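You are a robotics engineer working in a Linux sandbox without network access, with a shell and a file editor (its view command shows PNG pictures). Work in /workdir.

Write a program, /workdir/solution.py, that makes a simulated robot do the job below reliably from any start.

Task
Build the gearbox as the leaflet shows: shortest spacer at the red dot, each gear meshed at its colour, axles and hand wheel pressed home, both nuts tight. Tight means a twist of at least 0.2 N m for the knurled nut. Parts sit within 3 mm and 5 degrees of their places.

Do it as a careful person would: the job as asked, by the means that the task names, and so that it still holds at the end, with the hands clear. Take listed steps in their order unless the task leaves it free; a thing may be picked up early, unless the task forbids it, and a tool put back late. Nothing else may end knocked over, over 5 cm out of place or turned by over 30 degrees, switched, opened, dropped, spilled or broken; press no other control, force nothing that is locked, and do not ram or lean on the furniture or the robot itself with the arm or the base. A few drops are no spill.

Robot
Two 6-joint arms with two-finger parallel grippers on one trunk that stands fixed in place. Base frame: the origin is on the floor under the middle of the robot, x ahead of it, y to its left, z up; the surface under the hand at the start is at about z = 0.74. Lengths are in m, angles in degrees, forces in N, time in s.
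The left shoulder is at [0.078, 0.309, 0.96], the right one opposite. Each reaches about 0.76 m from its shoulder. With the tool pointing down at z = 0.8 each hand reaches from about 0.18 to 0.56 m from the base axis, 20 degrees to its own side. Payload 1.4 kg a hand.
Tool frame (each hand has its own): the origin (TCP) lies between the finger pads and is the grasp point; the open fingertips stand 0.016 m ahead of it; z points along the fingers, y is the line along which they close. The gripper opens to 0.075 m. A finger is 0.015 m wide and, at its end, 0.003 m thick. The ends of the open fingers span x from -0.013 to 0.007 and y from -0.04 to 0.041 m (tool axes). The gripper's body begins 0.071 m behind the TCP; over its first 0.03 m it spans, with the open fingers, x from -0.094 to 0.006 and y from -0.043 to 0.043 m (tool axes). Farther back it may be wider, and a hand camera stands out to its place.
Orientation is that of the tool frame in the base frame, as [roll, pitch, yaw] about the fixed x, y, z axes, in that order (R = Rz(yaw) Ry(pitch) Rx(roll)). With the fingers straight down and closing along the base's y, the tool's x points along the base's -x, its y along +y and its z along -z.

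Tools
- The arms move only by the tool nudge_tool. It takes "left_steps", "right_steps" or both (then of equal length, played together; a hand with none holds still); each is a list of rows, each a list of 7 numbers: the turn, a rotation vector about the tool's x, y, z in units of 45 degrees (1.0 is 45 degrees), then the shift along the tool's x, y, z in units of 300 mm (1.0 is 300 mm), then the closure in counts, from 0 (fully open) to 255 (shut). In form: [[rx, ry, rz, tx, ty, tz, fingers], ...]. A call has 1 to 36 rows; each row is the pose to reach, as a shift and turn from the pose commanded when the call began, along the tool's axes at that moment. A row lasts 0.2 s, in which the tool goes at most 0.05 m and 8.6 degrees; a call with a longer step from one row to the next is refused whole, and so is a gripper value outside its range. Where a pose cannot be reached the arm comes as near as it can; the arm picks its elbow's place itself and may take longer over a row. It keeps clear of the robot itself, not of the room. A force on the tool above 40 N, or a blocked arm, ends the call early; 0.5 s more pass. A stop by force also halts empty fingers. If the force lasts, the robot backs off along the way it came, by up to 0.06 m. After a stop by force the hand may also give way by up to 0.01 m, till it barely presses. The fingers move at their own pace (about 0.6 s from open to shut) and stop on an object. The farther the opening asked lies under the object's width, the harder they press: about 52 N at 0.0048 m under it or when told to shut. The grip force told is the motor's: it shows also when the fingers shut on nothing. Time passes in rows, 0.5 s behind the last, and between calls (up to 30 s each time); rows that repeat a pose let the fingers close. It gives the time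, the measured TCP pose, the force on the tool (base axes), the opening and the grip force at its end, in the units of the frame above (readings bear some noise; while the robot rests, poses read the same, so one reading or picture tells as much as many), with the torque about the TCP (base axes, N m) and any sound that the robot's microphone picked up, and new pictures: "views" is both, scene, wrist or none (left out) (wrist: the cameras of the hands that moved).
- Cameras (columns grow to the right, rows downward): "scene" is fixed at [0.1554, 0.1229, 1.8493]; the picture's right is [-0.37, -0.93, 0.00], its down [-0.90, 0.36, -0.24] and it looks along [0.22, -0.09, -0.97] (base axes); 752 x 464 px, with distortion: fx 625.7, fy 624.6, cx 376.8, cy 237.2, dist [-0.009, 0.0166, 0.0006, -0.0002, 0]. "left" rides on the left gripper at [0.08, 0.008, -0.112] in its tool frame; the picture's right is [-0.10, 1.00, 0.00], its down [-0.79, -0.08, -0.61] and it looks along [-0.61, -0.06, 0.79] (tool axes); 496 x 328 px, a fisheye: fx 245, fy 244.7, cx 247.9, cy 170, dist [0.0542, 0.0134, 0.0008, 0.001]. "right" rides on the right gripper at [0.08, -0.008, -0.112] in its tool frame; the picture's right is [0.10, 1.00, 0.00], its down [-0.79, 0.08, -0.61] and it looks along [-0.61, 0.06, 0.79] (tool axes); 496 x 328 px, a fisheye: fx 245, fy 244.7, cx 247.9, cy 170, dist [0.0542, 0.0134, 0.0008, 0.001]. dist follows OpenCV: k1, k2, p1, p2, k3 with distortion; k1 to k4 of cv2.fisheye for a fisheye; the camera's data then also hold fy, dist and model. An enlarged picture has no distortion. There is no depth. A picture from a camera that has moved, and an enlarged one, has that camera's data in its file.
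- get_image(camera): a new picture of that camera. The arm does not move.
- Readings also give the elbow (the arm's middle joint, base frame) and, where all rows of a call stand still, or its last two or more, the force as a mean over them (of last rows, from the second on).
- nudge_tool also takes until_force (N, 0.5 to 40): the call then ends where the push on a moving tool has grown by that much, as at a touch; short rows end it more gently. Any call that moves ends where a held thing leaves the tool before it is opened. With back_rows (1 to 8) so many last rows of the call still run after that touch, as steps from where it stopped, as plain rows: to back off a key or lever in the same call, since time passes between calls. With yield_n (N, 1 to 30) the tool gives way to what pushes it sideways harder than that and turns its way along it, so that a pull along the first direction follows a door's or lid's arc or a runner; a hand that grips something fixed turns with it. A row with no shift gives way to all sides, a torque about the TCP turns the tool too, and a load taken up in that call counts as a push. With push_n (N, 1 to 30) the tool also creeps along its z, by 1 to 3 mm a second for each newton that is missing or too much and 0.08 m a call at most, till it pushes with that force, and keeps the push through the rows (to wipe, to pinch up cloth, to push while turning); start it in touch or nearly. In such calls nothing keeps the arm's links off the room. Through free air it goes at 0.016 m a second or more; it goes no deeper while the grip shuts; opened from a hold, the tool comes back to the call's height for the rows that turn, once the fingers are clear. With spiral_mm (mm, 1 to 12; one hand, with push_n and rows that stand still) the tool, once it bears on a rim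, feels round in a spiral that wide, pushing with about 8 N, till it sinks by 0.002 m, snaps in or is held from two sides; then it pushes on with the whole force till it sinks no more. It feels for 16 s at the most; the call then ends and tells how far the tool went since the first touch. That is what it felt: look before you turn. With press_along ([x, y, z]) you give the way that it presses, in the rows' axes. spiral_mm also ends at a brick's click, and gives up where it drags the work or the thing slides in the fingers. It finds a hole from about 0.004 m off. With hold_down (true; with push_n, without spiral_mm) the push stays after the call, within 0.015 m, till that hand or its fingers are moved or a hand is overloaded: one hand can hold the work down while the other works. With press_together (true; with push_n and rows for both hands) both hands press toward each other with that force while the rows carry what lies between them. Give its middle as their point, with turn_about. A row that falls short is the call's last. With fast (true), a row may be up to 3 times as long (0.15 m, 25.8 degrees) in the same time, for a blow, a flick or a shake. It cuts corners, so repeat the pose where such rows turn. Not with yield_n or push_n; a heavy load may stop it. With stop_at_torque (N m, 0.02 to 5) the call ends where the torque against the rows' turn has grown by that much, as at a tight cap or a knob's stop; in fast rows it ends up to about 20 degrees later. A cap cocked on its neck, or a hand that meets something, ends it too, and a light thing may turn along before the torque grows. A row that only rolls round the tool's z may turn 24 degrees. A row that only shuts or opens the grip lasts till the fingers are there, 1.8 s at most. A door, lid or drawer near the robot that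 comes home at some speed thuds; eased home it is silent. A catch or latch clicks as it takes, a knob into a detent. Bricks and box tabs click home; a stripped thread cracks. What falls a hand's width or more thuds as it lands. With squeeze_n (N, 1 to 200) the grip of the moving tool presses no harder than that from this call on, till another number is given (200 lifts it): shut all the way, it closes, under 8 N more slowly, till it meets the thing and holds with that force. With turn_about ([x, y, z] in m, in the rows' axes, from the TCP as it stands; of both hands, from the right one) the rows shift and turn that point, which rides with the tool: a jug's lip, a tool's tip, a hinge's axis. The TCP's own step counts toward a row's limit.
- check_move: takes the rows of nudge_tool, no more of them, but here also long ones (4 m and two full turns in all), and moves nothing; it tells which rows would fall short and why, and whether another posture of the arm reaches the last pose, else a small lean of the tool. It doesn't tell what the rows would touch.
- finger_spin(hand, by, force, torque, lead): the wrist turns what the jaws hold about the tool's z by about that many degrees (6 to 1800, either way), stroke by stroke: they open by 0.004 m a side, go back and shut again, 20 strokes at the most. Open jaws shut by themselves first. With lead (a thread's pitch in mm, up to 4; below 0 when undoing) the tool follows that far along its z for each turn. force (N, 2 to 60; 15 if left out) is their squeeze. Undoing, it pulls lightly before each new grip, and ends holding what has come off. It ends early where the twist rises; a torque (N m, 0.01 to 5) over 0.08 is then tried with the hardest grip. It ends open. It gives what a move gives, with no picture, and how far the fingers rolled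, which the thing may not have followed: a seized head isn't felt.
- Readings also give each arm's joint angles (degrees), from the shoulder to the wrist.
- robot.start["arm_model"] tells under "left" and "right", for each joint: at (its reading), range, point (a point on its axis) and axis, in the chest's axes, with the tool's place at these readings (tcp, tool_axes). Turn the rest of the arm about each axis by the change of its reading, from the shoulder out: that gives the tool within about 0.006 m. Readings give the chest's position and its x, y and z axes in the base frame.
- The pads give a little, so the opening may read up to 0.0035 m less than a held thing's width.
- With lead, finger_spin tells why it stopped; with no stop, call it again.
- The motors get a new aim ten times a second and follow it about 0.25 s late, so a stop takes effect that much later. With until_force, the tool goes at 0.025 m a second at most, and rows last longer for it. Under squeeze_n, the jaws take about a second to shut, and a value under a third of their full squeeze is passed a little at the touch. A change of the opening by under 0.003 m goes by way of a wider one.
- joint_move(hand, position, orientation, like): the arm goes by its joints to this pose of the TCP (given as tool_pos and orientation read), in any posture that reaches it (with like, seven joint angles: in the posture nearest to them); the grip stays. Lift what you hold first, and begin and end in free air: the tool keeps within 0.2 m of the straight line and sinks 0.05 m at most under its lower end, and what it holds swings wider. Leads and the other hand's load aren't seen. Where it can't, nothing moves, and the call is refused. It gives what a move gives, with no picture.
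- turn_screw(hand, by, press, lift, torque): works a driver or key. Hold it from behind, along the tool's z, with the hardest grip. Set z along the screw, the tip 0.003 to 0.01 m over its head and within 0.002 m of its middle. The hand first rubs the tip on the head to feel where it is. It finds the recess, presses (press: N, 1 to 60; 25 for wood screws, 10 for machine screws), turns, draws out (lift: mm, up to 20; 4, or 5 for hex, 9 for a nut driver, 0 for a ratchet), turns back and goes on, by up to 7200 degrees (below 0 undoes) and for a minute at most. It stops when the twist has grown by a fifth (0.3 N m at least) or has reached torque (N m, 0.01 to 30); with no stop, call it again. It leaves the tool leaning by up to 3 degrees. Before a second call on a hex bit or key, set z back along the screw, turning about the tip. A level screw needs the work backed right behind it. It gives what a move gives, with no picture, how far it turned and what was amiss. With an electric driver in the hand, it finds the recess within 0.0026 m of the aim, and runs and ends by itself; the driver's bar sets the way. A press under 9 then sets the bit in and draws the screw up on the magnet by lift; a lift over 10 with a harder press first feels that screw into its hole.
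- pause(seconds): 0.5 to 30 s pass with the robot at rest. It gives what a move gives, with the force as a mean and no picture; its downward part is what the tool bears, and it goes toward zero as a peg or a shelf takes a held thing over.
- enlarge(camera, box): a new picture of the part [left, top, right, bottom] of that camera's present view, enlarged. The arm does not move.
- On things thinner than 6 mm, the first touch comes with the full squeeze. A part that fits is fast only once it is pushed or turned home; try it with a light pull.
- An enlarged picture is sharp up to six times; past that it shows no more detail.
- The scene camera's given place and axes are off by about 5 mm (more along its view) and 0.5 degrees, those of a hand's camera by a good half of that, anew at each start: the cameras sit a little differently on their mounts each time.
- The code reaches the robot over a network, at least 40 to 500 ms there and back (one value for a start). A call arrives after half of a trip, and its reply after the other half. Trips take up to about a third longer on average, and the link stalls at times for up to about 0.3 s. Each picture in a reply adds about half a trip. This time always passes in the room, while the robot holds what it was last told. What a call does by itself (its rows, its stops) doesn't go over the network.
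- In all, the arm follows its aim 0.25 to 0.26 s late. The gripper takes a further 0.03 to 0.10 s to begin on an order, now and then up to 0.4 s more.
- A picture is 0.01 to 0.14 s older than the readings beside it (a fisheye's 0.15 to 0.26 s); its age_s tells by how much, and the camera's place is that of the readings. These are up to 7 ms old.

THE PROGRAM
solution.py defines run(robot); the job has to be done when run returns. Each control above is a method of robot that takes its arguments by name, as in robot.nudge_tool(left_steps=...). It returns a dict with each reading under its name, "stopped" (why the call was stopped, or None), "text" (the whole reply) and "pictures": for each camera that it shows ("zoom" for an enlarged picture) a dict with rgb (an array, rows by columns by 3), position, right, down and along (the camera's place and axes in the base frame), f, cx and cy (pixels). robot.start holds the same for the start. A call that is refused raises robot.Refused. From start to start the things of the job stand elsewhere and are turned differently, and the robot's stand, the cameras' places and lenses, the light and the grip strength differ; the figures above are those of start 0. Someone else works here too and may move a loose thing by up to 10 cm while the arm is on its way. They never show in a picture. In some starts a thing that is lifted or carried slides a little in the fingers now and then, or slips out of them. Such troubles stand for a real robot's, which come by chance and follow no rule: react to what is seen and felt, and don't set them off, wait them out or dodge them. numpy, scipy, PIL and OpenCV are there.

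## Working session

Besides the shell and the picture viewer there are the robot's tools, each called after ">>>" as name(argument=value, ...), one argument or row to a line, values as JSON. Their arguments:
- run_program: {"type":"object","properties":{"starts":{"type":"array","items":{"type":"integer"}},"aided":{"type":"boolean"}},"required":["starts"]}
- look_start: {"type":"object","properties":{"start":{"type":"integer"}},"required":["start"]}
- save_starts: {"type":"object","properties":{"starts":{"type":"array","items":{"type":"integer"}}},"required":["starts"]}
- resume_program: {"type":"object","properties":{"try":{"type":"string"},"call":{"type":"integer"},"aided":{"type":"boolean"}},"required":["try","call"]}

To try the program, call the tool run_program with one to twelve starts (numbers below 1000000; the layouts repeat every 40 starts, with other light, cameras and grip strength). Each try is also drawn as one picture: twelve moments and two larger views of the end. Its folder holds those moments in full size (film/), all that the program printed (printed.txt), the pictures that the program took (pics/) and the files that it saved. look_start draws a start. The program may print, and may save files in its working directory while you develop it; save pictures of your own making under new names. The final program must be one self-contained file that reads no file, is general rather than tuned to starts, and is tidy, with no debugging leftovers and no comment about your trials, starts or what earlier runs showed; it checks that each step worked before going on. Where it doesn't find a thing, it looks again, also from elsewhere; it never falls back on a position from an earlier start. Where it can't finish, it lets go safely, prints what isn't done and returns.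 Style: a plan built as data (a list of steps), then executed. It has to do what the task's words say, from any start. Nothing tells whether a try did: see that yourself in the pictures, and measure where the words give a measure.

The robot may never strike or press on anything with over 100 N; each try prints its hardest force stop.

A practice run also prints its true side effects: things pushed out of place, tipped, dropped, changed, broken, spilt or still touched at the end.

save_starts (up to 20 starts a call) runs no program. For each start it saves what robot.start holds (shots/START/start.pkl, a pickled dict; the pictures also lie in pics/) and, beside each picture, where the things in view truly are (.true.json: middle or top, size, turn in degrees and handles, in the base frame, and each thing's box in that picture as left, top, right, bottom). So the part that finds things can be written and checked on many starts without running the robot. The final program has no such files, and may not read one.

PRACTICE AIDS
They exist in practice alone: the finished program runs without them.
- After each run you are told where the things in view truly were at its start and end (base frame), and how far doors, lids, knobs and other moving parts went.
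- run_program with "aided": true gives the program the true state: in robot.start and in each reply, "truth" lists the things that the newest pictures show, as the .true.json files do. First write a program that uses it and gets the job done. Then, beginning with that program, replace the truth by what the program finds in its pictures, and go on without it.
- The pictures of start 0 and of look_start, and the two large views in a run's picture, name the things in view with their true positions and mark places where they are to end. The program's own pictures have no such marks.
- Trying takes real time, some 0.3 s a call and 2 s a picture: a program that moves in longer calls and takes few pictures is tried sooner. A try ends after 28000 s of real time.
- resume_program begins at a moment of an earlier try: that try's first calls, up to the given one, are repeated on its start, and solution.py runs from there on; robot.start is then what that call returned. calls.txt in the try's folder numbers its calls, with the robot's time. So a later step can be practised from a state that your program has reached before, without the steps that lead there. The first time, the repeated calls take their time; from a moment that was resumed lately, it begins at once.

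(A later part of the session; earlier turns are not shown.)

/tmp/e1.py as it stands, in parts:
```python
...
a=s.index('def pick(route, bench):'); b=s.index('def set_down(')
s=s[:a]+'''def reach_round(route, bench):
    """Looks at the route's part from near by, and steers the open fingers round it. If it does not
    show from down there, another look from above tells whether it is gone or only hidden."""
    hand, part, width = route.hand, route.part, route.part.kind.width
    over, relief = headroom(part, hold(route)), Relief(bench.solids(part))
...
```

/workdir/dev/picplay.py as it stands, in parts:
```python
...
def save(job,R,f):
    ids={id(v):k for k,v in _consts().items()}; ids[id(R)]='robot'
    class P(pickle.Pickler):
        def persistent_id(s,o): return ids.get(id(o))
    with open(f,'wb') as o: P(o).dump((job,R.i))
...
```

>>> run_program(
  starts=[13138,76366,42244,17553,24063,5933,41043,31070,2248,41459,21068,5981],
)

```text
start 13138: the program ran to its end; ended at 1757 s after 746 calls; force stops 0; side effects: none; picture: runs/047_start13138/film.png
truly, at the start (base frame, m): gearbox base middle [0.41, 0.046, 0.792], turned -81.0 degrees; shortest spacer middle [0.408, 0.3, 0.75], turned 124.0 degrees; red gearbox gear middle [0.339, -0.231, 0.755], turned 85.0 degrees; short spacer middle [0.496, 0.512, 0.752], turned -45.0 degrees; blue gearbox gear middle [0.421, -0.317, 0.755], turned -90.0 degrees; long spacer middle [0.409, 0.24, 0.762], turned 137.0 degrees; green gearbox gear middle [0.346, -0.157, 0.755], turned -90.0 degrees; longest spacer middle [0.419, 0.351, 0.768], turned -50.0 degrees; orange gearbox gear middle [0.421, -0.232, 0.761], turned -90.0 degrees; gearbox pillar middle [0.504, -0.296, 0.775],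 turned -177.0 degrees; gearbox pillar middle [0.503, 0.07, 0.771], turned -156.0 degrees; gearbox bridge middle [0.348, 0.321, 0.759], turned -88.0 degrees; steel axle middle [0.499, 0.407, 0.788], turned -88.0 degrees; steel axle middle [0.501, 0.352, 0.788], turned -88.0 degrees; steel axle middle [0.504, 0.297, 0.788], turned -88.0 degrees; steel axle middle [0.506, 0.242, 0.788], turned -88.0 degrees
truly, at the end (base frame, m): gearbox base middle [0.411, 0.046, 0.792], turned -81.0 degrees; shortest spacer middle [0.401, 0.106, 0.768], turned 123.0 degrees; red gearbox gear middle [0.401, 0.106, 0.785], turned 167.0 degrees; short spacer middle [0.407, 0.065, 0.774], turned -46.0 degrees; blue gearbox gear middle [0.407, 0.066, 0.797], turned -8.0 degrees; long spacer middle [0.414, 0.026, 0.78], turned 149.0 degrees; green gearbox gear middle [0.414, 0.026, 0.809], turned -60.0 degrees; longest spacer middle [0.421, -0.014, 0.786], turned -100.0 degrees; orange gearbox gear middle [0.422, -0.014, 0.827], turned 28.0 degrees; gearbox pillar middle [0.428, -0.061, 0.793], turned 71.0 degrees; gearbox pillar middle [0.394, 0.152, 0.793], turned -143.0 degrees; gearbox bridge middle [0.411, 0.045, 0.827], turned -81.0 degrees; steel axle middle [0.408, 0.066, 0.79], turned -118.0 degrees; steel axle middle [0.421, -0.014, 0.79], turned -148.0 degrees; steel axle middle [0.414, 0.026, 0.79], turned -107.0 degrees; steel axle middle [0.401, 0.105, 0.79], turned -97.0 degrees
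The gearbox is built.

start 76366: the program ran to its end; ended at 1636 s after 773 calls; force stops 0; side effects: none; picture: runs/047_start76366/film.png
truly, at the start (base frame, m): gearbox base middle [0.467, 0.167, 0.792], turned 89.0 degrees; shortest spacer middle [0.479, 0.4, 0.75], turned -66.0 degrees; red gearbox gear middle [0.447, -0.149, 0.755], turned -87.0 degrees; short spacer middle [0.569, 0.552, 0.756], turned 146.0 degrees; blue gearbox gear middle [0.526, -0.225, 0.755], turned -87.0 degrees; long spacer middle [0.479, 0.355, 0.762], turned 116.0 degrees; green gearbox gear middle [0.443, -0.069, 0.755], turned -87.0 degrees; longest spacer middle [0.522, 0.466, 0.768], turned -93.0 degrees; orange gearbox gear middle [0.522, -0.141, 0.761], turned -87.0 degrees; gearbox pillar middle [0.601, -0.095, 0.775], turned 131.0 degrees; gearbox pillar middle [0.522, -0.348, 0.771], turned 62.0 degrees; gearbox bridge middle [0.436, 0.445, 0.759], turned -93.0 degrees; steel axle middle [0.595, 0.518, 0.788], turned -93.0 degrees; steel axle middle [0.592, 0.463, 0.788], turned -93.0 degrees; steel axle middle [0.59, 0.408, 0.788], turned -93.0 degrees; steel axle middle [0.587, 0.353, 0.788], turned -93.0 degrees
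truly, at the end (base frame, m): gearbox base middle [0.467, 0.167, 0.792], turned 89.0 degrees; shortest spacer middle [0.466, 0.106, 0.768], turned -164.0 degrees; red gearbox gear middle [0.466, 0.107, 0.785], turned -93.0 degrees; short spacer middle [0.466, 0.147, 0.774], turned 116.0 degrees; blue gearbox gear middle [0.466, 0.147, 0.797], turned -90.0 degrees; long spacer middle [0.468, 0.187, 0.78], turned 100.0 degrees; green gearbox gear middle [0.468, 0.186, 0.809], turned -54.0 degrees; longest spacer middle [0.469, 0.227, 0.786], turned 152.0 degrees; orange gearbox gear middle [0.469, 0.226, 0.827], turned -45.0 degrees; gearbox pillar middle [0.469, 0.275, 0.793], turned 108.0 degrees; gearbox pillar middle [0.465, 0.059, 0.793], turned 112.0 degrees; gearbox bridge middle [0.467, 0.166, 0.827], turned 89.0 degrees; steel axle middle [0.469, 0.227, 0.79], turned -123.0 degrees; steel axle middle [0.467, 0.147, 0.79], turned -133.0 degrees; steel axle middle [0.468, 0.187, 0.79], turned -111.0 degrees; steel axle middle [0.466, 0.106, 0.79], turned -123.0 degrees
Looking again, since the 36 mm spacer is not in the fingers.
The gearbox is built.

start 42244: the program ran to its end; ended at 1548 s after 788 calls; force stops 0; side effects: none; picture: runs/047_start42244/film.png
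truly, at the start (base frame, m): gearbox base middle [0.488, 0.106, 0.792], turned -87.0 degrees; shortest spacer middle [0.495, 0.372, 0.75], turned -35.0 degrees; red gearbox gear middle [0.4, -0.212, 0.755], turned 87.0 degrees; short spacer middle [0.493, 0.508, 0.756], turned -87.0 degrees; blue gearbox gear middle [0.487, -0.285, 0.755], turned -88.0 degrees; long spacer middle [0.432, 0.343, 0.762], turned -64.0 degrees; green gearbox gear middle [0.406, -0.128, 0.755], turned -88.0 degrees; longest spacer middle [0.426, 0.424, 0.768], turned -162.0 degrees; orange gearbox gear middle [0.514, -0.185, 0.761], turned 117.0 degrees; gearbox pillar middle [0.371, 0.014, 0.771], turned 114.0 degrees; gearbox pillar middle [0.403, -0.31, 0.775], turned 103.0 degrees; gearbox bridge middle [0.376, 0.404, 0.759], turned -87.0 degrees; steel axle middle [0.527, 0.492, 0.788], turned -87.0 degrees; steel axle middle [0.53, 0.437, 0.788], turned -87.0 degrees; steel axle middle [0.533, 0.382, 0.788], turned -87.0 degrees; steel axle middle [0.536, 0.327, 0.788], turned -87.0 degrees
truly, at the end (base frame, m): gearbox base middle [0.485, 0.105, 0.792], turned -89.0 degrees; shortest spacer middle [0.483, 0.165, 0.768], turned -137.0 degrees; red gearbox gear middle [0.483, 0.166, 0.785], turned 124.0 degrees; short spacer middle [0.484, 0.125, 0.774], turned -179.0 degrees; blue gearbox gear middle [0.484, 0.125, 0.797], turned -40.0 degrees; long spacer middle [0.485, 0.084, 0.78], turned -84.0 degrees; green gearbox gear middle [0.485, 0.085, 0.809], turned -94.0 degrees; longest spacer middle [0.486, 0.045, 0.786], turned 137.0 degrees; orange gearbox gear middle [0.487, 0.045, 0.827], turned 160.0 degrees; gearbox pillar middle [0.483, 0.212, 0.793], turned 63.0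 degrees; gearbox pillar middle [0.486, -0.003, 0.793], turned 172.0 degrees; gearbox bridge middle [0.485, 0.104, 0.827], turned -89.0 degrees; steel axle middle [0.484, 0.125, 0.79], turned -128.0 degrees; steel axle middle [0.486, 0.045, 0.79], turned -128.0 degrees; steel axle middle [0.484, 0.165, 0.79], turned -119.0 degrees; steel axle middle [0.485, 0.085, 0.79], turned -119.0 degrees
The gearbox is built.

start 17553: the program ran to its end; ended at 1528 s after 802 calls; force stops 0; side effects: none; picture: runs/047_start17553/film.png
truly, at the start (base frame, m): gearbox base middle [0.51, -0.016, 0.792], turned 164.0 degrees; shortest spacer middle [0.485, 0.201, 0.75], turned 82.0 degrees; red gearbox gear middle [0.446, -0.337, 0.755], turned -90.0 degrees; short spacer middle [0.476, 0.392, 0.752], turned -137.0 degrees; blue gearbox gear middle [0.521, -0.417, 0.755], turned -90.0 degrees; long spacer middle [0.561, 0.159, 0.762], turned 179.0 degrees; green gearbox gear middle [0.449, -0.142, 0.751], turned 69.0 degrees; longest spacer middle [0.549, 0.228, 0.768], turned 75.0 degrees; orange gearbox gear middle [0.521, -0.332, 0.761], turned -90.0 degrees; gearbox pillar middle [0.655, -0.504, 0.771], turned 129.0 degrees; gearbox pillar middle [0.379, -0.167, 0.771], turned -101.0 degrees; gearbox bridge middle [0.431, 0.221, 0.759], turned -88.0 degrees; steel axle middle [0.583, 0.305, 0.788], turned -88.0 degrees; steel axle middle [0.585, 0.25, 0.788], turned -88.0 degrees; steel axle middle [0.586, 0.195, 0.788], turned -88.0 degrees; steel axle middle [0.588, 0.14, 0.788], turned -88.0 degrees
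truly, at the end (base frame, m): gearbox base middle [0.51, -0.017, 0.792], turned 164.0 degrees; shortest spacer middle [0.568, -0.034, 0.768], turned 98.0 degrees; red gearbox gear middle [0.568, -0.034, 0.785], turned 5.0 degrees; short spacer middle [0.529, -0.023, 0.774], turned 123.0 degrees; blue gearbox gear middle [0.529, -0.022, 0.797], turned -77.0 degrees; long spacer middle [0.491, -0.011, 0.78], turned 160.0 degrees; green gearbox gear middle [0.491, -0.011, 0.809], turned 73.0 degrees; longest spacer middle [0.452, 0.0, 0.786], turned 23.0 degrees; orange gearbox gear middle [0.452, 0.001, 0.827], turned -29.0 degrees; gearbox pillar middle [0.614, -0.047, 0.793], turned -174.0 degrees; gearbox pillar middle [0.407, 0.014, 0.793], turned 28.0 degrees; gearbox bridge middle [0.511, -0.017, 0.827], turned 163.0 degrees; steel axle middle [0.568, -0.034, 0.79], turned -119.0 degrees; steel axle middle [0.491, -0.011, 0.79], turned -119.0 degrees; steel axle middle [0.529, -0.022, 0.79], turned -109.0 degrees; knurled nut middle [0.614, -0.047, 0.836], turned -106.0 degrees
The gearbox is built.

start 24063: the program ran to its end; ended at 1726 s after 765 calls; force stops 0; side effects: none; picture: runs/047_start24063/film.png
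truly, at the start (base frame, m): gearbox base middle [0.431, 0.039, 0.792], turned 8.0 degrees; shortest spacer middle [0.425, 0.233, 0.75], turned 172.0 degrees; red gearbox gear middle [0.396, -0.287, 0.755], turned -90.0 degrees; short spacer middle [0.475, 0.447, 0.752], turned -99.0 degrees; blue gearbox gear middle [0.471, -0.367, 0.755], turned -90.0 degrees; long spacer middle [0.479, 0.17, 0.762], turned 16.0 degrees; green gearbox gear middle [0.429, -0.078, 0.751], turned -178.0 degrees; longest spacer middle [0.524, 0.295, 0.768], turned -75.0 degrees; orange gearbox gear middle [0.471, -0.282, 0.761], turned -90.0 degrees; gearbox pillar middle [0.667, -0.456, 0.771], turned -118.0 degrees; gearbox pillar middle [0.318, -0.322, 0.771], turned 100.0 degrees; gearbox bridge middle [0.39, 0.274, 0.759], turned -99.0 degrees; steel axle middle [0.555, 0.328, 0.788], turned -99.0 degrees; steel axle middle [0.547, 0.274, 0.788], turned -99.0 degrees; steel axle middle [0.538, 0.219, 0.788], turned -99.0 degrees; steel axle middle [0.529, 0.165, 0.788], turned -99.0 degrees
truly, at the end (base frame, m): gearbox base middle [0.432, 0.039, 0.792], turned 9.0 degrees; shortest spacer middle [0.373, 0.03, 0.768], turned 113.0 degrees; red gearbox gear middle [0.372, 0.031, 0.785], turned -94.0 degrees; short spacer middle [0.413, 0.036, 0.774], turned 174.0 degrees; blue gearbox gear middle [0.412, 0.037, 0.797], turned -63.0 degrees; long spacer middle [0.452, 0.042, 0.78], turned 106.0 degrees; green gearbox gear middle [0.452, 0.043, 0.809], turned -180.0 degrees; longest spacer middle [0.492, 0.048, 0.786], turned -113.0 degrees; orange gearbox gear middle [0.492, 0.049, 0.827], turned -53.0 degrees; gearbox pillar middle [0.538, 0.055, 0.793], turned -88.0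 degrees; gearbox pillar middle [0.325, 0.023, 0.793], turned 160.0 degrees; gearbox bridge middle [0.431, 0.039, 0.827], turned 8.0 degrees; steel axle middle [0.492, 0.049, 0.79], turned -119.0 degrees; steel axle middle [0.372, 0.03, 0.79], turned -128.0 degrees; steel axle middle [0.412, 0.036, 0.79], turned -139.0 degrees; steel axle middle [0.452, 0.042, 0.79], turned -108.0 degrees
The gearbox is built.

start 5933: the program ran to its end; ended at 1814 s after 794 calls; force stops 0; side effects: none; picture: runs/047_start5933/film.png
truly, at the start (base frame, m): gearbox base middle [0.423, 0.133, 0.792], turned 167.0 degrees; shortest spacer middle [0.476, 0.39, 0.75], turned -24.0 degrees; red gearbox gear middle [0.373, -0.134, 0.755], turned -7.0 degrees; short spacer middle [0.443, 0.597, 0.752], turned -139.0 degrees; blue gearbox gear middle [0.463, -0.208, 0.755], turned -89.0 degrees; long spacer middle [0.502, 0.32, 0.762], turned 51.0 degrees; green gearbox gear middle [0.386, -0.049, 0.755], turned -89.0 degrees; longest spacer middle [0.507, 0.447, 0.768], turned -112.0 degrees; orange gearbox gear middle [0.462, -0.124, 0.761], turned -89.0 degrees; gearbox pillar middle [0.505, 0.26, 0.771], turned -177.0 degrees; gearbox pillar middle [0.658, -0.286, 0.771], turned 130.0 degrees; gearbox bridge middle [0.393, 0.44, 0.759], turned -92.0 degrees; steel axle middle [0.551, 0.513, 0.788], turned -92.0 degrees; steel axle middle [0.549, 0.458, 0.788], turned -92.0 degrees; steel axle middle [0.546, 0.403, 0.788], turned -92.0 degrees; steel axle middle [0.544, 0.348, 0.788], turned -92.0 degrees
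truly, at the end (base frame, m): gearbox base middle [0.423, 0.133, 0.792], turned 168.0 degrees; shortest spacer middle [0.482, 0.121, 0.768], turned -133.0 degrees; red gearbox gear middle [0.482, 0.12, 0.785], turned 24.0 degrees; short spacer middle [0.443, 0.129, 0.774], turned 13.0 degrees; blue gearbox gear middle [0.443, 0.129, 0.797], turned -27.0 degrees; long spacer middle [0.403, 0.138, 0.78], turned -28.0 degrees; green gearbox gear middle [0.403, 0.138, 0.809], turned 17.0 degrees; longest spacer middle [0.364, 0.146, 0.786], turned -133.0 degrees; orange gearbox gear middle [0.365, 0.147, 0.827], turned -51.0 degrees; gearbox pillar middle [0.528, 0.11, 0.793], turned 174.0 degrees; gearbox pillar middle [0.318, 0.156, 0.793], turned 141.0 degrees; gearbox bridge middle [0.424, 0.132, 0.827], turned 168.0 degrees; steel axle middle [0.364, 0.146, 0.79], turned -142.0 degrees; steel axle middle [0.442, 0.129, 0.79], turned -142.0 degrees; steel axle middle [0.482, 0.12, 0.79], turned -122.0 degrees; steel axle middle [0.403, 0.138, 0.79], turned -123.0 degrees
The gearbox is built.

start 41043: the program ran to its end; ended at 1618 s after 762 calls; force stops 0; side effects: none; picture: runs/047_start41043/film.png
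truly, at the start (base frame, m): gearbox base middle [0.543, 0.043, 0.792], turned -91.0 degrees; shortest spacer middle [0.487, 0.302, 0.75], turned -123.0 degrees; red gearbox gear middle [0.409, -0.256, 0.755], turned -87.0 degrees; short spacer middle [0.532, 0.404, 0.756], turned -158.0 degrees; blue gearbox gear middle [0.52, -0.342, 0.755], turned -174.0 degrees; long spacer middle [0.575, 0.195, 0.758], turned 94.0 degrees; green gearbox gear middle [0.429, -0.046, 0.751], turned 112.0 degrees; longest spacer middle [0.508, 0.373, 0.768], turned -160.0 degrees; orange gearbox gear middle [0.519, -0.262, 0.761], turned 18.0 degrees; gearbox pillar middle [0.37, 0.054, 0.771], turned 106.0 degrees; gearbox pillar middle [0.559, -0.194, 0.775], turned -157.0 degrees; gearbox bridge middle [0.435, 0.359, 0.759], turned -87.0 degrees; steel axle middle [0.585, 0.448, 0.788], turned -87.0 degrees; steel axle middle [0.588, 0.393, 0.788], turned -87.0 degrees; steel axle middle [0.592, 0.338, 0.788], turned -87.0 degrees; steel axle middle [0.595, 0.283, 0.788], turned -87.0 degrees
truly, at the end (base frame, m): gearbox base middle [0.538, 0.041, 0.792], turned -95.0 degrees; shortest spacer middle [0.543, 0.102, 0.768], turned -126.0 degrees; red gearbox gear middle [0.543, 0.102, 0.785], turned -37.0 degrees; short spacer middle [0.539, 0.061, 0.774], turned 156.0 degrees; blue gearbox gear middle [0.539, 0.061, 0.797], turned -160.0 degrees; long spacer middle [0.536, 0.021, 0.78], turned 129.0 degrees; green gearbox gear middle [0.536, 0.021, 0.809], turned 115.0 degrees; longest spacer middle [0.533, -0.018, 0.786], turned -177.0 degrees; orange gearbox gear middle [0.534, -0.018, 0.827], turned 60.0 degrees; gearbox pillar middle [0.548, 0.149, 0.793], turned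 122.0 degrees; gearbox pillar middle [0.528, -0.066, 0.793], turned -110.0 degrees; gearbox bridge middle [0.538, 0.04, 0.827], turned -96.0 degrees; steel axle middle [0.533, -0.018, 0.79], turned -131.0 degrees; steel axle middle [0.543, 0.102, 0.79], turned -110.0 degrees; steel axle middle [0.536, 0.021, 0.79], turned -111.0 degrees; knurled nut middle [0.548, 0.149, 0.836], turned -21.0 degrees
The gearbox is built.

start 31070: the program ran to its end; ended at 1618 s after 808 calls; force stops 0; side effects: none; picture: runs/047_start31070/film.png
truly, at the start (base frame, m): gearbox base middle [0.43, -0.019, 0.792], turned -90.0 degrees; shortest spacer middle [0.355, 0.28, 0.75], turned 30.0 degrees; red gearbox gear middle [0.346, -0.287, 0.755], turned -90.0 degrees; short spacer middle [0.405, 0.352, 0.756], turned -90.0 degrees; blue gearbox gear middle [0.415, -0.487, 0.751], turned 165.0 degrees; long spacer middle [0.497, 0.119, 0.758], turned -76.0 degrees; green gearbox gear middle [0.263, -0.264, 0.751], turned 15.0 degrees; longest spacer middle [0.422, 0.297, 0.768], turned 59.0 degrees; orange gearbox gear middle [0.421, -0.282, 0.761], turned -90.0 degrees; gearbox pillar middle [0.326, -0.097, 0.771], turned 164.0 degrees; gearbox pillar middle [0.53, -0.093, 0.771], turned -106.0 degrees; gearbox bridge middle [0.316, 0.3, 0.759], turned -93.0 degrees; steel axle middle [0.475, 0.37, 0.788], turned -93.0 degrees; steel axle middle [0.472, 0.316, 0.788], turned -93.0 degrees; steel axle middle [0.468, 0.261, 0.788], turned -93.0 degrees; steel axle middle [0.465, 0.206, 0.788], turned -93.0 degrees
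truly, at the end (base frame, m): gearbox base middle [0.431, -0.019, 0.792], turned -90.0 degrees; red gearbox gear middle [0.431, 0.042, 0.785], turned -33.0 degrees; blue gearbox gear middle [0.43, 0.001, 0.797], turned -78.0 degrees; long spacer middle [0.431, -0.039, 0.78], turned -126.0 degrees; green gearbox gear middle [0.431, -0.039, 0.809], turned -15.0 degrees; longest spacer middle [0.431, -0.08, 0.786], turned 5.0 degrees; orange gearbox gear middle [0.432, -0.08, 0.827], turned -46.0 degrees; gearbox pillar middle [0.431, 0.089, 0.793], turned -165.0 degrees; gearbox pillar middle [0.431, -0.127, 0.793], turned -36.0 degrees; gearbox bridge middle [0.431, -0.02, 0.827], turned -90.0 degrees; steel axle middle [0.431, -0.039, 0.79], turned -134.0 degrees; steel axle middle [0.431, -0.08, 0.79], turned -124.0 degrees; steel axle middle [0.431, 0.001, 0.79], turned -124.0 degrees; steel axle middle [0.431, 0.041, 0.79], turned -114.0 degrees; knurled nut middle [0.431, -0.127, 0.836], turned 128.0 degrees; knurled nut middle [0.431, 0.089, 0.836], turned -136.0 degrees
Looking again, since the orange gear is not where it was.
The gearbox is built.

start 2248: the program ran to its end; ended at 1828 s after 801 calls; force stops 0; side effects: none; picture: runs/047_start2248/film.png
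truly, at the start (base frame, m): gearbox base middle [0.394, 0.088, 0.792], turned 157.0 degrees; shortest spacer middle [0.409, 0.286, 0.75], turned -103.0 degrees; red gearbox gear middle [0.346, -0.237, 0.755], turned -90.0 degrees; short spacer middle [0.344, 0.519, 0.752], turned 98.0 degrees; blue gearbox gear middle [0.421, -0.317, 0.755], turned -90.0 degrees; long spacer middle [0.375, 0.235, 0.762], turned 37.0 degrees; green gearbox gear middle [0.328, -0.053, 0.751], turned -154.0 degrees; longest spacer middle [0.368, 0.378, 0.768], turned -29.0 degrees; orange gearbox gear middle [0.421, -0.232, 0.761], turned -90.0 degrees; gearbox pillar middle [0.396, -0.421, 0.771], turned -133.0 degrees; gearbox pillar middle [0.599, -0.335, 0.771], turned -136.0 degrees; gearbox bridge middle [0.319, 0.328, 0.759], turned -89.0 degrees; steel axle middle [0.473, 0.411, 0.788], turned -89.0 degrees; steel axle middle [0.474, 0.356, 0.788], turned -89.0 degrees; steel axle middle [0.475, 0.301, 0.788], turned -89.0 degrees; steel axle middle [0.476, 0.246, 0.788], turned -89.0 degrees
truly, at the end (base frame, m): gearbox base middle [0.393, 0.09, 0.792], turned 158.0 degrees; shortest spacer middle [0.449, 0.067, 0.768], turned -130.0 degrees; red gearbox gear middle [0.449, 0.066, 0.785], turned -26.0 degrees; short spacer middle [0.412, 0.082, 0.774], turned -43.0 degrees; blue gearbox gear middle [0.412, 0.082, 0.797], turned -8.0 degrees; long spacer middle [0.375, 0.097, 0.78], turned -43.0 degrees; green gearbox gear middle [0.375, 0.098, 0.809], turned -133.0 degrees; longest spacer middle [0.337, 0.113, 0.786], turned -127.0 degrees; orange gearbox gear middle [0.338, 0.113, 0.827], turned -25.0 degrees; gearbox pillar middle [0.493, 0.048, 0.793], turned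 -80.0 degrees; gearbox pillar middle [0.294, 0.131, 0.793], turned -145.0 degrees; gearbox bridge middle [0.394, 0.089, 0.827], turned 158.0 degrees; steel axle middle [0.337, 0.113, 0.79], turned -128.0 degrees; steel axle middle [0.375, 0.097, 0.79], turned -128.0 degrees; steel axle middle [0.449, 0.067, 0.79], turned -118.0 degrees; steel axle middle [0.412, 0.082, 0.79], turned -109.0 degrees
The gearbox is built.

start 41459: the program ran to its end; ended at 1799 s after 785 calls; force stops 0; side effects: none; picture: runs/047_start41459/film.png
truly, at the start (base frame, m): gearbox base middle [0.395, 0.043, 0.792], turned -170.0 degrees; shortest spacer middle [0.421, 0.341, 0.75], turned 117.0 degrees; red gearbox gear middle [0.335, -0.261, 0.755], turned 72.0 degrees; short spacer middle [0.413, 0.425, 0.756], turned -9.0 degrees; blue gearbox gear middle [0.421, -0.317, 0.755], turned -90.0 degrees; long spacer middle [0.446, 0.247, 0.762], turned 77.0 degrees; green gearbox gear middle [0.346, -0.157, 0.755], turned -90.0 degrees; longest spacer middle [0.42, 0.38, 0.768], turned 135.0 degrees; orange gearbox gear middle [0.421, -0.232, 0.761], turned -90.0 degrees; gearbox pillar middle [0.277, -0.067, 0.771], turned -84.0 degrees; gearbox pillar middle [0.676, -0.225, 0.771], turned 82.0 degrees; gearbox bridge middle [0.317, 0.371, 0.759], turned -94.0 degrees; steel axle middle [0.477, 0.44, 0.788], turned -94.0 degrees; steel axle middle [0.473, 0.385, 0.788], turned -94.0 degrees; steel axle middle [0.469, 0.33, 0.788], turned -94.0 degrees; steel axle middle [0.465, 0.275, 0.788], turned -94.0 degrees
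truly, at the end (base frame, m): gearbox base middle [0.395, 0.043, 0.792], turned -170.0 degrees; red gearbox gear middle [0.454, 0.053, 0.785], turned 58.0 degrees; short spacer middle [0.415, 0.047, 0.774], turned -129.0 degrees; blue gearbox gear middle [0.415, 0.047, 0.797], turned -38.0 degrees; long spacer middle [0.375, 0.039, 0.78], turned -14.0 degrees; green gearbox gear middle [0.375, 0.039, 0.809], turned -160.0 degrees; longest spacer middle [0.335, 0.033, 0.786], turned 74.0 degrees; orange gearbox gear middle [0.335, 0.033, 0.827], turned -113.0 degrees; gearbox pillar middle [0.501, 0.06, 0.793], turned -53.0 degrees; gearbox pillar middle [0.288, 0.025, 0.793], turned 97.0 degrees; gearbox bridge middle [0.394, 0.043, 0.827], turned -171.0 degrees; steel axle middle [0.335, 0.033, 0.79], turned -154.0 degrees; steel axle middle [0.375, 0.039, 0.79], turned -144.0 degrees; steel axle middle [0.454, 0.053, 0.79], turned -135.0 degrees; steel axle middle [0.415, 0.046, 0.79], turned -124.0 degrees; knurled nut middle [0.501, 0.061, 0.836], turned -30.0 degrees
Looking again, since the orange gear is not where it was.
The gearbox is built.

start 21068: the program ran to its end; ended at 1491 s after 785 calls; force stops 0; side effects: none; picture: runs/047_start21068/film.png
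truly, at the start (base frame, m): gearbox base middle [0.493, 0.001, 0.792], turned 90.0 degrees; shortest spacer middle [0.446, 0.238, 0.75], turned -159.0 degrees; red gearbox gear middle [0.346, -0.287, 0.755], turned -90.0 degrees; short spacer middle [0.435, 0.393, 0.756], turned -87.0 degrees; blue gearbox gear middle [0.421, -0.367, 0.755], turned -90.0 degrees; long spacer middle [0.41, 0.033, 0.758], turned -110.0 degrees; green gearbox gear middle [0.3, -0.005, 0.751], turned 162.0 degrees; longest spacer middle [0.359, 0.355, 0.768], turned -172.0 degrees; orange gearbox gear middle [0.421, -0.282, 0.761], turned -90.0 degrees; gearbox pillar middle [0.256, -0.208, 0.771], turned 10.0 degrees; gearbox pillar middle [0.443, -0.469, 0.771], turned 71.0 degrees; gearbox bridge middle [0.32, 0.305, 0.759], turned -91.0 degrees; steel axle middle [0.476, 0.383, 0.788], turned -91.0 degrees; steel axle middle [0.475, 0.328, 0.788], turned -91.0 degrees; steel axle middle [0.475, 0.273, 0.788], turned -91.0 degrees; steel axle middle [0.474, 0.218, 0.788], turned -91.0 degrees
truly, at the end (base frame, m): gearbox base middle [0.493, 0.0, 0.792], turned 90.0 degrees; shortest spacer middle [0.493, -0.061, 0.768], turned -140.0 degrees; red gearbox gear middle [0.493, -0.061, 0.785], turned 164.0 degrees; short spacer middle [0.493, -0.021, 0.774], turned -107.0 degrees; blue gearbox gear middle [0.493, -0.021, 0.797], turned -72.0 degrees; long spacer middle [0.493, 0.02, 0.78], turned -129.0 degrees; green gearbox gear middle [0.492, 0.02, 0.809], turned 162.0 degrees; longest spacer middle [0.493, 0.061, 0.786], turned 120.0 degrees; orange gearbox gear middle [0.494, 0.061, 0.827], turned -61.0 degrees; gearbox pillar middle [0.492, -0.108, 0.793], turned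 10.0 degrees; gearbox pillar middle [0.493, 0.108, 0.793], turned 142.0 degrees; gearbox bridge middle [0.493, 0.0, 0.827], turned 90.0 degrees; steel axle middle [0.493, -0.02, 0.79], turned -141.0 degrees; steel axle middle [0.492, -0.061, 0.79], turned -131.0 degrees; steel axle middle [0.492, 0.02, 0.79], turned -121.0 degrees; steel axle middle [0.493, 0.061, 0.79], turned -110.0 degrees
The gearbox is built.

start 5981: the program ran to its end; ended at 1520 s after 758 calls; force stops 0; side effects: none; picture: runs/047_start5981/film.png
truly, at the start (base frame, m): gearbox base middle [0.433, 0.111, 0.792], turned -176.0 degrees; shortest spacer middle [0.379, 0.343, 0.75], turned -20.0 degrees; red gearbox gear middle [0.363, -0.203, 0.755], turned -94.0 degrees; short spacer middle [0.388, 0.47, 0.756], turned -163.0 degrees; blue gearbox gear middle [0.432, -0.288, 0.755], turned -94.0 degrees; long spacer middle [0.369, 0.291, 0.762], turned 108.0 degrees; green gearbox gear middle [0.369, -0.123, 0.755], turned -94.0 degrees; longest spacer middle [0.44, 0.451, 0.768], turned -106.0 degrees; orange gearbox gear middle [0.438, -0.203, 0.761], turned -94.0 degrees; gearbox pillar middle [0.538, -0.025, 0.771], turned -2.0 degrees; gearbox pillar middle [0.439, -0.039, 0.771], turned -147.0 degrees; gearbox bridge middle [0.316, 0.39, 0.759], turned -90.0 degrees; steel axle middle [0.471, 0.47, 0.788], turned -90.0 degrees; steel axle middle [0.471, 0.415, 0.788], turned -90.0 degrees; steel axle middle [0.471, 0.36, 0.788], turned -90.0 degrees; steel axle middle [0.471, 0.305, 0.788], turned -90.0 degrees
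truly, at the end (base frame, m): gearbox base middle [0.434, 0.111, 0.792], turned -175.0 degrees; shortest spacer middle [0.494, 0.117, 0.768], turned -50.0 degrees; red gearbox gear middle [0.494, 0.117, 0.785], turned -52.0 degrees; short spacer middle [0.454, 0.113, 0.774], turned 88.0 degrees; blue gearbox gear middle [0.454, 0.113, 0.797], turned -71.0 degrees; long spacer middle [0.413, 0.11, 0.78], turned 46.0 degrees; green gearbox gear middle [0.414, 0.11, 0.809], turned 9.0 degrees; longest spacer middle [0.374, 0.107, 0.786], turned -175.0 degrees; orange gearbox gear middle [0.374, 0.106, 0.827], turned -58.0 degrees; gearbox pillar middle [0.326, 0.102, 0.793], turned -11.0 degrees; gearbox pillar middle [0.541, 0.121, 0.793], turned -111.0 degrees; gearbox bridge middle [0.434, 0.111, 0.827], turned -175.0 degrees; steel axle middle [0.494, 0.117, 0.79], turned -139.0 degrees; steel axle middle [0.414, 0.11, 0.79], turned -139.0 degrees; steel axle middle [0.373, 0.106, 0.79], turned -119.0 degrees; steel axle middle [0.454, 0.113, 0.79], turned -109.0 degrees
The gearbox is built.
```

```bash
cd /workdir; ls runs/047_start76366 runs/047_start76366/film; ls runs/047_start76366/pics | wc -l; ls runs/047_start76366/pics | tail -6; head -5 runs/047_start76366/calls.txt | cut -c1-250; tail -30 runs/047_start76366/calls.txt | cut -c1-200; for d in runs/047_*; do echo $d snaps $(grep -c snap $d/calls.txt) torque $(grep -ci "torque" $d/calls.txt); done; cat dev/picplay.py | head -30
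```

```text
runs/047_start76366:
calls.txt
film
film.png
pics
printed.txt
solution.py

runs/047_start76366/film:
00_0s.png
01_41s.png
02_101s.png
03_157s.png
04_267s.png
05_370s.png
06_581s.png
07_808s.png
08_997s.png
09_1172s.png
10_1444s.png
11_1636s.png
480
823_zoom.json
823_zoom.png
832_zoom.json
832_zoom.png
833_zoom.json
833_zoom.png
1 1.4 s nudge_tool
2 2.7 s nudge_tool
3 6.2 s nudge_tool
4 6.5 s get_image
5 9.5 s enlarge
744 1589.9 s nudge_tool
745 1590.0 s enlarge
746 1592.4 s enlarge
747 1592.8 s enlarge
748 1594.7 s nudge_tool
749 1596.2 s nudge_tool
750 1596.4 s enlarge
751 1597.8 s nudge_tool
752 1599.5 s nudge_tool
753 1601.0 s nudge_tool
754 1605.6 s nudge_tool
755 1607.5 s nudge_tool
756 1610.7 s nudge_tool
757 1610.9 s enlarge
758 1613.6 s enlarge
759 1614.0 s enlarge
760 1615.8 s nudge_tool
761 1617.3 s nudge_tool
762 1617.5 s enlarge
763 1619.0 s nudge_tool
764 1620.7 s nudge_tool
765 1622.8 s nudge_tool
766 1623.9 s nudge_tool
767 1625.2 s nudge_tool
768 1626.6 s nudge_tool
769 1628.3 s nudge_tool
770 1631.1 s nudge_tool
771 1631.3 s enlarge
772 1631.7 s enlarge
773 1636.4 s nudge_tool
runs/047_start13138 snaps 0 torque 0
runs/047_start17553 snaps 0 torque 0
runs/047_start21068 snaps 0 torque 0
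runs/047_start2248 snaps 0 torque 0
runs/047_start24063 snaps 0 torque 0
runs/047_start31070 snaps 0 torque 0
runs/047_start41043 snaps 0 torque 0
runs/047_start41459 snaps 0 torque 0
runs/047_start42244 snaps 0 torque 0
runs/047_start5933 snaps 0 torque 0
runs/047_start5981 snaps 0 torque 0
runs/047_start76366 snaps 0 torque 0
"""replays a PURE run from its pics: perfect kinematics, best matching recorded picture"""
import sys; sys.path.insert(0,'/workdir/dev')
import sol, pickle, glob, json, viz, time
from sol import *
from PIL import Image
np.set_printoptions(precision=2,suppress=True,linewidth=200)
class Pics:
    class Refused(Exception): pass
    def __init__(s,d):
        s.start=pickle.load(open('/workdir/shots/%s/start.pkl'%d.split('start')[1],'rb')); s.i=0; s.job=None; s.strokes=0
        s.P=[(f[:-5],json.load(open(f))) for f in sorted(glob.glob(f'/workdir/runs/{d}/pics/*.json'),key=lambda f:int(f.split('/')[-1].split('_')[0])) if '000_' not in f]
    def __getattr__(s,name):
        def call(**k):
            job=s.job; h=next(h for h in job.hands if h.name==k.get('camera') or h.name+'_steps' in k)
            if name=='check_move': return {'text':''}
            if name!='nudge_tool':
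                c=h.read@h.read_mount
                def cost(j):
                    f,d=s.P[j]
                    if f.endswith('zoom')!=(name=='enlarge'): return 1e9
                    e=norm(1000*np.array(d['position'])-c[:3,3])+200*norm(np.array(d['along'])-c[:3,2])+(j-s.i)*.7
                    if name=='enlarge':
                        m=lens_pixels(h.lens,np.array([(248-d['cx'])/d['f'],(248-d['cy'])/d['f'],1])); b=np.array(k['box']); e+=.1*abs(m[0]-(b[0]+b[2])/2)+8*abs(np.log(d['f']*max(b[2]-b[0],b[3]-b[1])/496/245))
                    return e
                j=min(range(s.i,min(len(s.P),s.i+(60 if job.bench else 1))),key=cost); s.cost=cost(j); s.i=j+1; f,d=s.P[j]; s.last=f.split('/')[-1]
                d=dict(d,rgb=np.array(Image.open(f+'.png').convert('RGB')))
                return dict(pictures={h.name:d,'zoom':d})
            rows=np.array(k[h.name+'_steps']); r=rows[-1]; p=h.aim@twist(np.r_[r[3:6]*300,r[:3]*45*DEG])
            d=np.diff(np.vstack([np.zeros(7),rows]),axis=0); q=Rotation.from_rotvec(np.vstack([np.zeros(3),rows[:,:3]])*45*DEG)
            if not(norm(d[:,3:6]).max()*300<50 and (q[:-1].inv()*q[1:]).magnitude().max()<8.6*DEG): raise s.Refused(str(rows[:3]))
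```

```bash
cd /workdir && cat > dev/ends.py <<'E'
import sys,glob
from PIL import Image,ImageDraw
runs=sorted(glob.glob(f'/workdir/runs/{sys.argv[1]}_*'))
for k,out in ((-1,'/tmp/a.png'),(-2,'/tmp/b.png')):
    S=380; sheet=Image.new('RGB',(4*S,3*S))
    for i,d in enumerate(runs):
        f=sorted(glob.glob(d+'/pics/*_zoom.png'),key=lambda f:int(f.split('/')[-1].split('_')[0]))[k]
        im=Image.open(f).convert('RGB').point(lambda v:min(255,v*1.35)); im.thumbnail((S,S)); ImageDraw.Draw(im).text((4,4),d.split('start')[1],fill=(255,0,255)); sheet.paste(im,(i%4*S,i//4*S))
    sheet.save(out)
E
python3 dev/ends.py 047; for d in runs/046_*; do echo $d snaps $(grep -c "snap" $d/log.txt); done
```

```text
runs/046_start307 snaps 5
runs/046_start313 snaps 5
runs/046_start314 snaps 4
runs/046_start316 snaps 5
runs/046_start317 snaps 5
runs/046_start318 snaps 5
runs/046_start319 snaps 4
runs/046_start321 snaps 5
runs/046_start322 snaps 5
runs/046_start323 snaps 4
runs/046_start325 snaps 5
runs/046_start334 snaps 5
```

View /tmp/b.png

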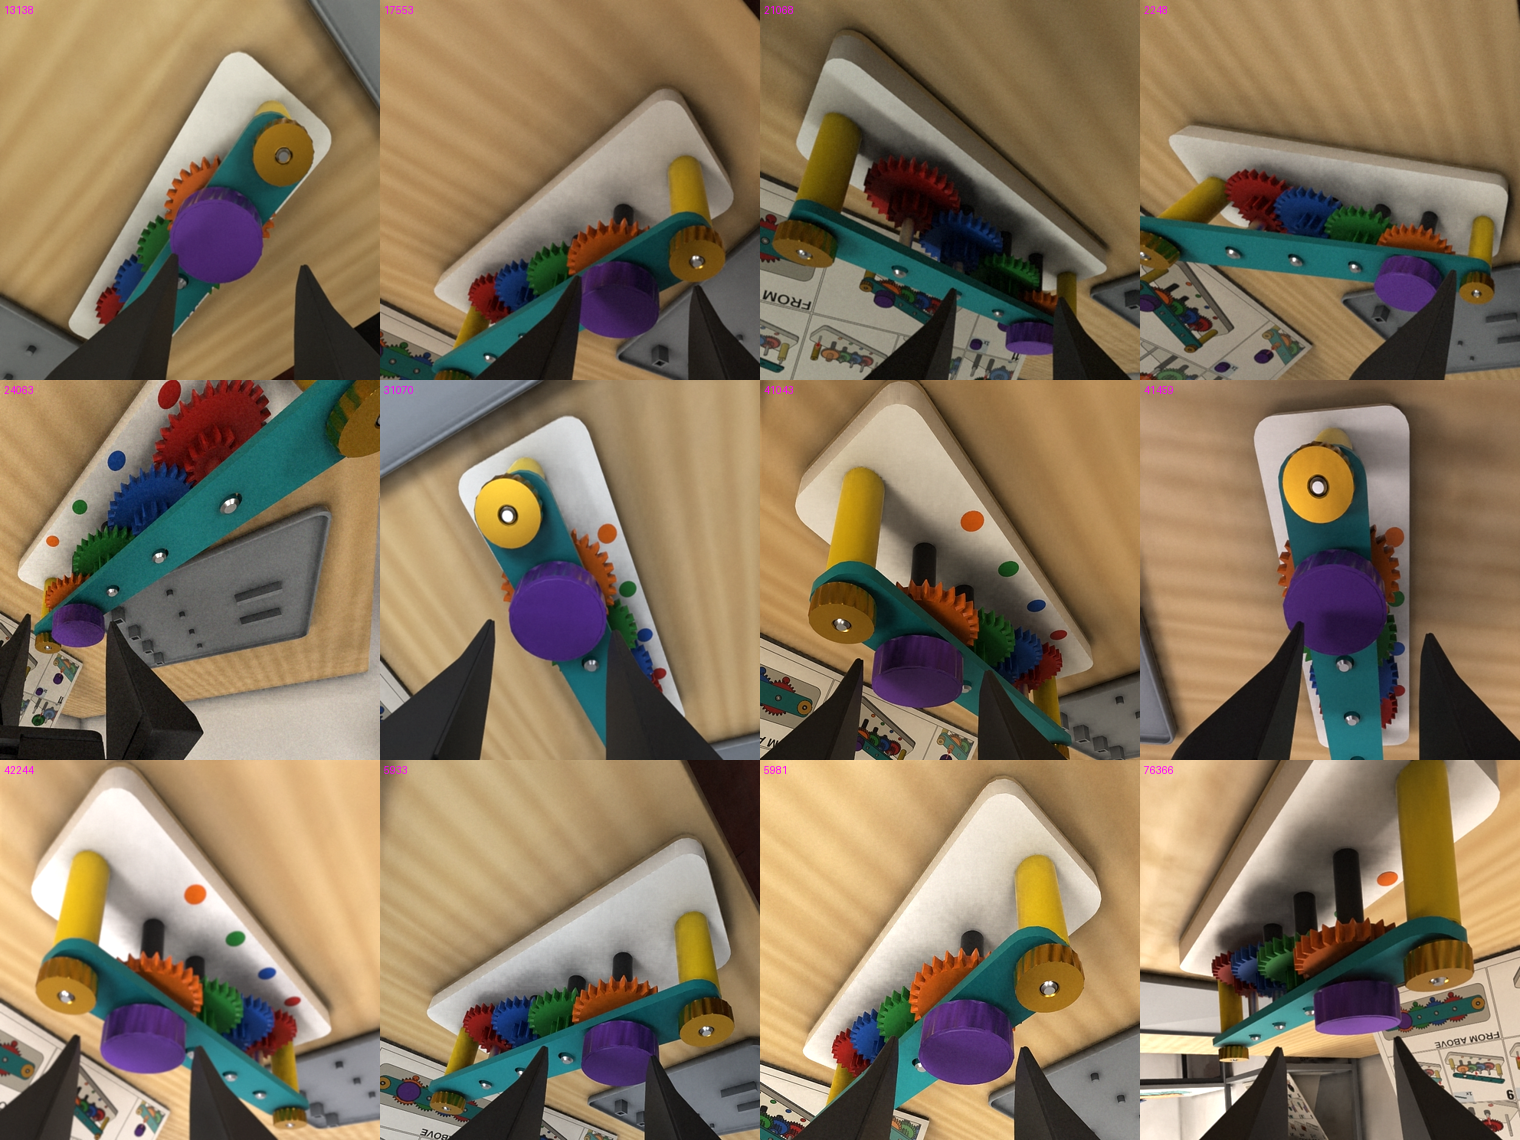

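```bash
cd /workdir && grep -n "snap\|== step" runs/046_start323/log.txt | cut -c1-170 | head -12; sed -n '/== step 17/,$p' runs/046_start323/log.txt | cut -c1-190; for d in runs/0[2-4]*/; do [ -f $d/log.txt ] && grep -q "is built" $d/log.txt && echo $d $(grep -c snap $d/log.txt); done | awk '{n++; if($2!=5)print} END{print n" logged full builds"}'
```

```text
4:== step 0 call 97 t 192.8 real 393 axle
22:  c117 go [-11.0] off [-0.5 0.1 -3.0] F [-1.4 0.0 11.1]  heard: snap
28:== step 1 call 124 t 262.1 real 478 axle
51:  c146 go [-11.0] off [0.1 -0.6 -3.2] F [-2.7 1.1 13.3]  heard: snap
57:== step 2 call 153 t 311.4 real 553 axle
98:  c186 go [-14.0] off [0.0 1.0 -3.7] F [-6.7 3.7 12.8]  heard: snap
104:== step 3 call 193 t 378.8 real 661 axle
132:  c215 go [-11.0] off [-0.0 0.4 -2.7] F [-0.8 0.0 12.7]  heard: snap
138:== step 4 call 222 t 437.4 real 744 12 mm spacer
170:== step 5 call 249 t 491.5 real 817 24 mm spacer
206:== step 6 call 276 t 549.2 real 909 36 mm spacer
234:== step 7 call 303 t 602.6 real 992 48 mm spacer
== step 17 call 753 t 1720.9 real 3128 hand wheel
 c754 pick hand wheel [411.0 -334.5] right cost 1.4 lean 25 yaws 320 40 drop 0 high 0
   v319 see_loose hand wheel 0.89 [0.1 1.3 -0.9] [0.0 0.1 0.0]
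   v320 see_loose hand wheel 0.84 [0.0 -0.4 -0.8] [0.0 -0.0 -0.0]
  width 41.8
   v321 see_grip hand wheel 0.79 [-0.2 -0.1 0.3] [0.0 0.0 0.0]
   v322 see_grip hand wheel 0.78 [-0.4 -0.3 0.3] [-0.9 1.1 -0.0]
   v323 see_grip hand wheel 0.81 [-0.1 -0.1 0.4] [0.9 -1.1 0.0]
   v324 see_grip hand wheel 0.76 [-0.5 -0.4 0.2] [-1.8 2.2 -0.0]
   v325 see_grip hand wheel 0.82 [-0.1 0.0 0.5] [1.8 -2.1 0.0]
   v326 see_grip hand wheel 0.76 [-0.2 -0.1 -0.1] [-2.5 2.8 -0.0]
   v327 see_grip hand wheel 0.51 [1.2 1.0 -1.6] [1.0 -1.6 0.0]
   v328 see_grip hand wheel 0.31 [-0.2 -0.6 1.6] [-0.0 0.2 0.0]
   v329 see_grip hand wheel 0.36 [-1.0 0.8 1.9] [0.3 -1.4 0.1]
   v330 see_grip hand wheel 0.31 [-0.1 -0.6 1.8] [-0.3 0.2 -0.0]
   v331 see_grip hand wheel 0.27 [-0.1 0.3 -1.7] [0.6 -0.1 -0.0]
   v332 see_grip hand wheel 0.26 [-0.5 -2.3 -1.6] [0.0 0.4 0.0]
   v333 see_grip hand wheel 0.26 [-0.0 0.2 -2.3] [0.1 -0.1 -0.0]
   v334 see_grip hand wheel 0.23 [1.0 1.2 4.9] [-0.1 0.6 0.1]
   v335 see_grip hand wheel 0.24 [-1.0 0.8 -2.4] [0.3 -0.8 0.1]
   v336 see_grip hand wheel 0.21 [1.7 2.3 4.0] [-0.0 0.6 0.1]
   v337 see_grip hand wheel 0.21 [0.4 -1.1 -2.6] [0.4 -0.6 0.0]
   v338 base 1.00 [0.6 0.1 0.4] [0.0 0.1 -0.1] 2
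   v339 see_rod_top HUB_ROD 0.93 [-0.0 0.1 -0.1] [0.1 0.0 -0.0]
  c765 go [24.0] off [0.9 0.5 24.0] F [-2.9 -1.6 0.0] 
  c766 go [18.0] off [-1.9 1.0 16.6] F [1.6 1.3 0.0] 
   v340 follow_base 1.00 [0.9 -1.0 0.3] [0.0 -0.0 -0.1] 2
  c768 go [14.0] off [-1.0 0.7 14.1] F [-2.2 -1.2 -0.2] 
  c769 go [5.0] off [1.3 0.1 8.8] F [2.0 1.8 8.8] 
  c770 go [0.0] off [1.9 -0.2 7.7] F [0.4 0.5 12.9] 
  TAP False aside [0.0 0.0] sway [0.0 0.1] h -0.9
  c772 go [24.0] off [0.9 0.2 22.3] F [-1.9 -0.4 -0.3] 
   v341 see_grip hand wheel 0.82 [-0.0 -0.0 0.0] [-0.1 0.1 0.0]
   v342 see_grip hand wheel 0.85 [-0.2 -0.1 -0.0] [-1.0 1.1 0.0]
   v343 see_grip hand wheel 0.84 [0.1 0.1 0.0] [0.9 -1.0 -0.0]
   v344 see_grip hand wheel 0.82 [-0.3 -0.2 -0.1] [-2.0 2.2 0.0]
   v345 see_grip hand wheel 0.84 [0.2 0.2 0.1] [1.8 -2.1 -0.0]
   v346 see_grip hand wheel 0.80 [0.1 0.0 -0.5] [-2.6 2.8 0.0]
   v347 see_grip hand wheel 0.49 [1.4 1.2 -1.9] [1.2 -1.7 0.0]
   v348 see_grip hand wheel 0.30 [-0.2 -0.5 1.4] [-0.2 0.8 0.0]
   v349 see_grip hand wheel 0.37 [1.4 -0.1 1.0] [0.7 -1.1 0.0]
   v350 see_grip hand wheel 0.29 [-1.9 0.1 -1.5] [-0.2 0.2 0.0]
   v351 see_grip hand wheel 0.27 [0.5 0.2 1.9] [0.5 -0.6 -0.0]
   v352 see_grip hand wheel 0.26 [0.0 -0.6 1.9] [-0.0 0.2 0.0]
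   v353 see_grip hand wheel 0.25 [0.5 -1.1 -2.3] [0.3 0.2 -0.1]
   v354 see_grip hand wheel 0.22 [0.9 0.6 -1.3] [-0.3 0.3 -0.0]
   v355 base 1.00 [0.5 0.0 1.2] [-0.0 -0.1 -0.0] 2
   v356 see_rod_top HUB_ROD 0.91 [0.7 0.4 0.0] [0.1 0.1 0.0]
  c777 go [24.0] off [1.6 -0.2 24.2] F [-4.5 -3.3 -1.7] 
  c778 go [18.0] off [-0.6 -0.6 18.2] F [1.9 1.5 0.3] 
   v357 follow_base 1.00 [0.3 -1.0 -0.4] [0.1 0.0 -0.1] 2
  c780 go [14.0] off [1.2 -0.4 16.3] F [-0.5 0.7 0.5] 
  c781 go [5.0] off [0.8 -0.0 9.1] F [3.5 1.2 6.8] 
  c782 go [0.0] off [1.0 0.3 7.4] F [2.0 0.4 12.9] 
  TAP True aside [0.0 0.0] sway [0.7 0.3] h -7.0
  c784 go [-8.0] off [-0.1 -0.2 -1.9] F [1.7 0.8 10.4] 
  c785 go [-0.3] off [0.2 -0.1 1.9] F [-2.4 -0.7 -1.2] 
   v358 base 1.00 [0.2 -0.2 1.3] [0.1 -0.0 -0.0] 2
   v359 see_seated hand wheel 0.78 [0.9 0.1 -0.0] [-0.2 0.1 -0.0]
 RESULT None base T[537, 42, 740, 844, 0, -93.0]
The gearbox is built.
END 793 3303
runs/033_start176/ 4
runs/037_start71/ 4
runs/046_start323/ 4
53 logged full builds
```

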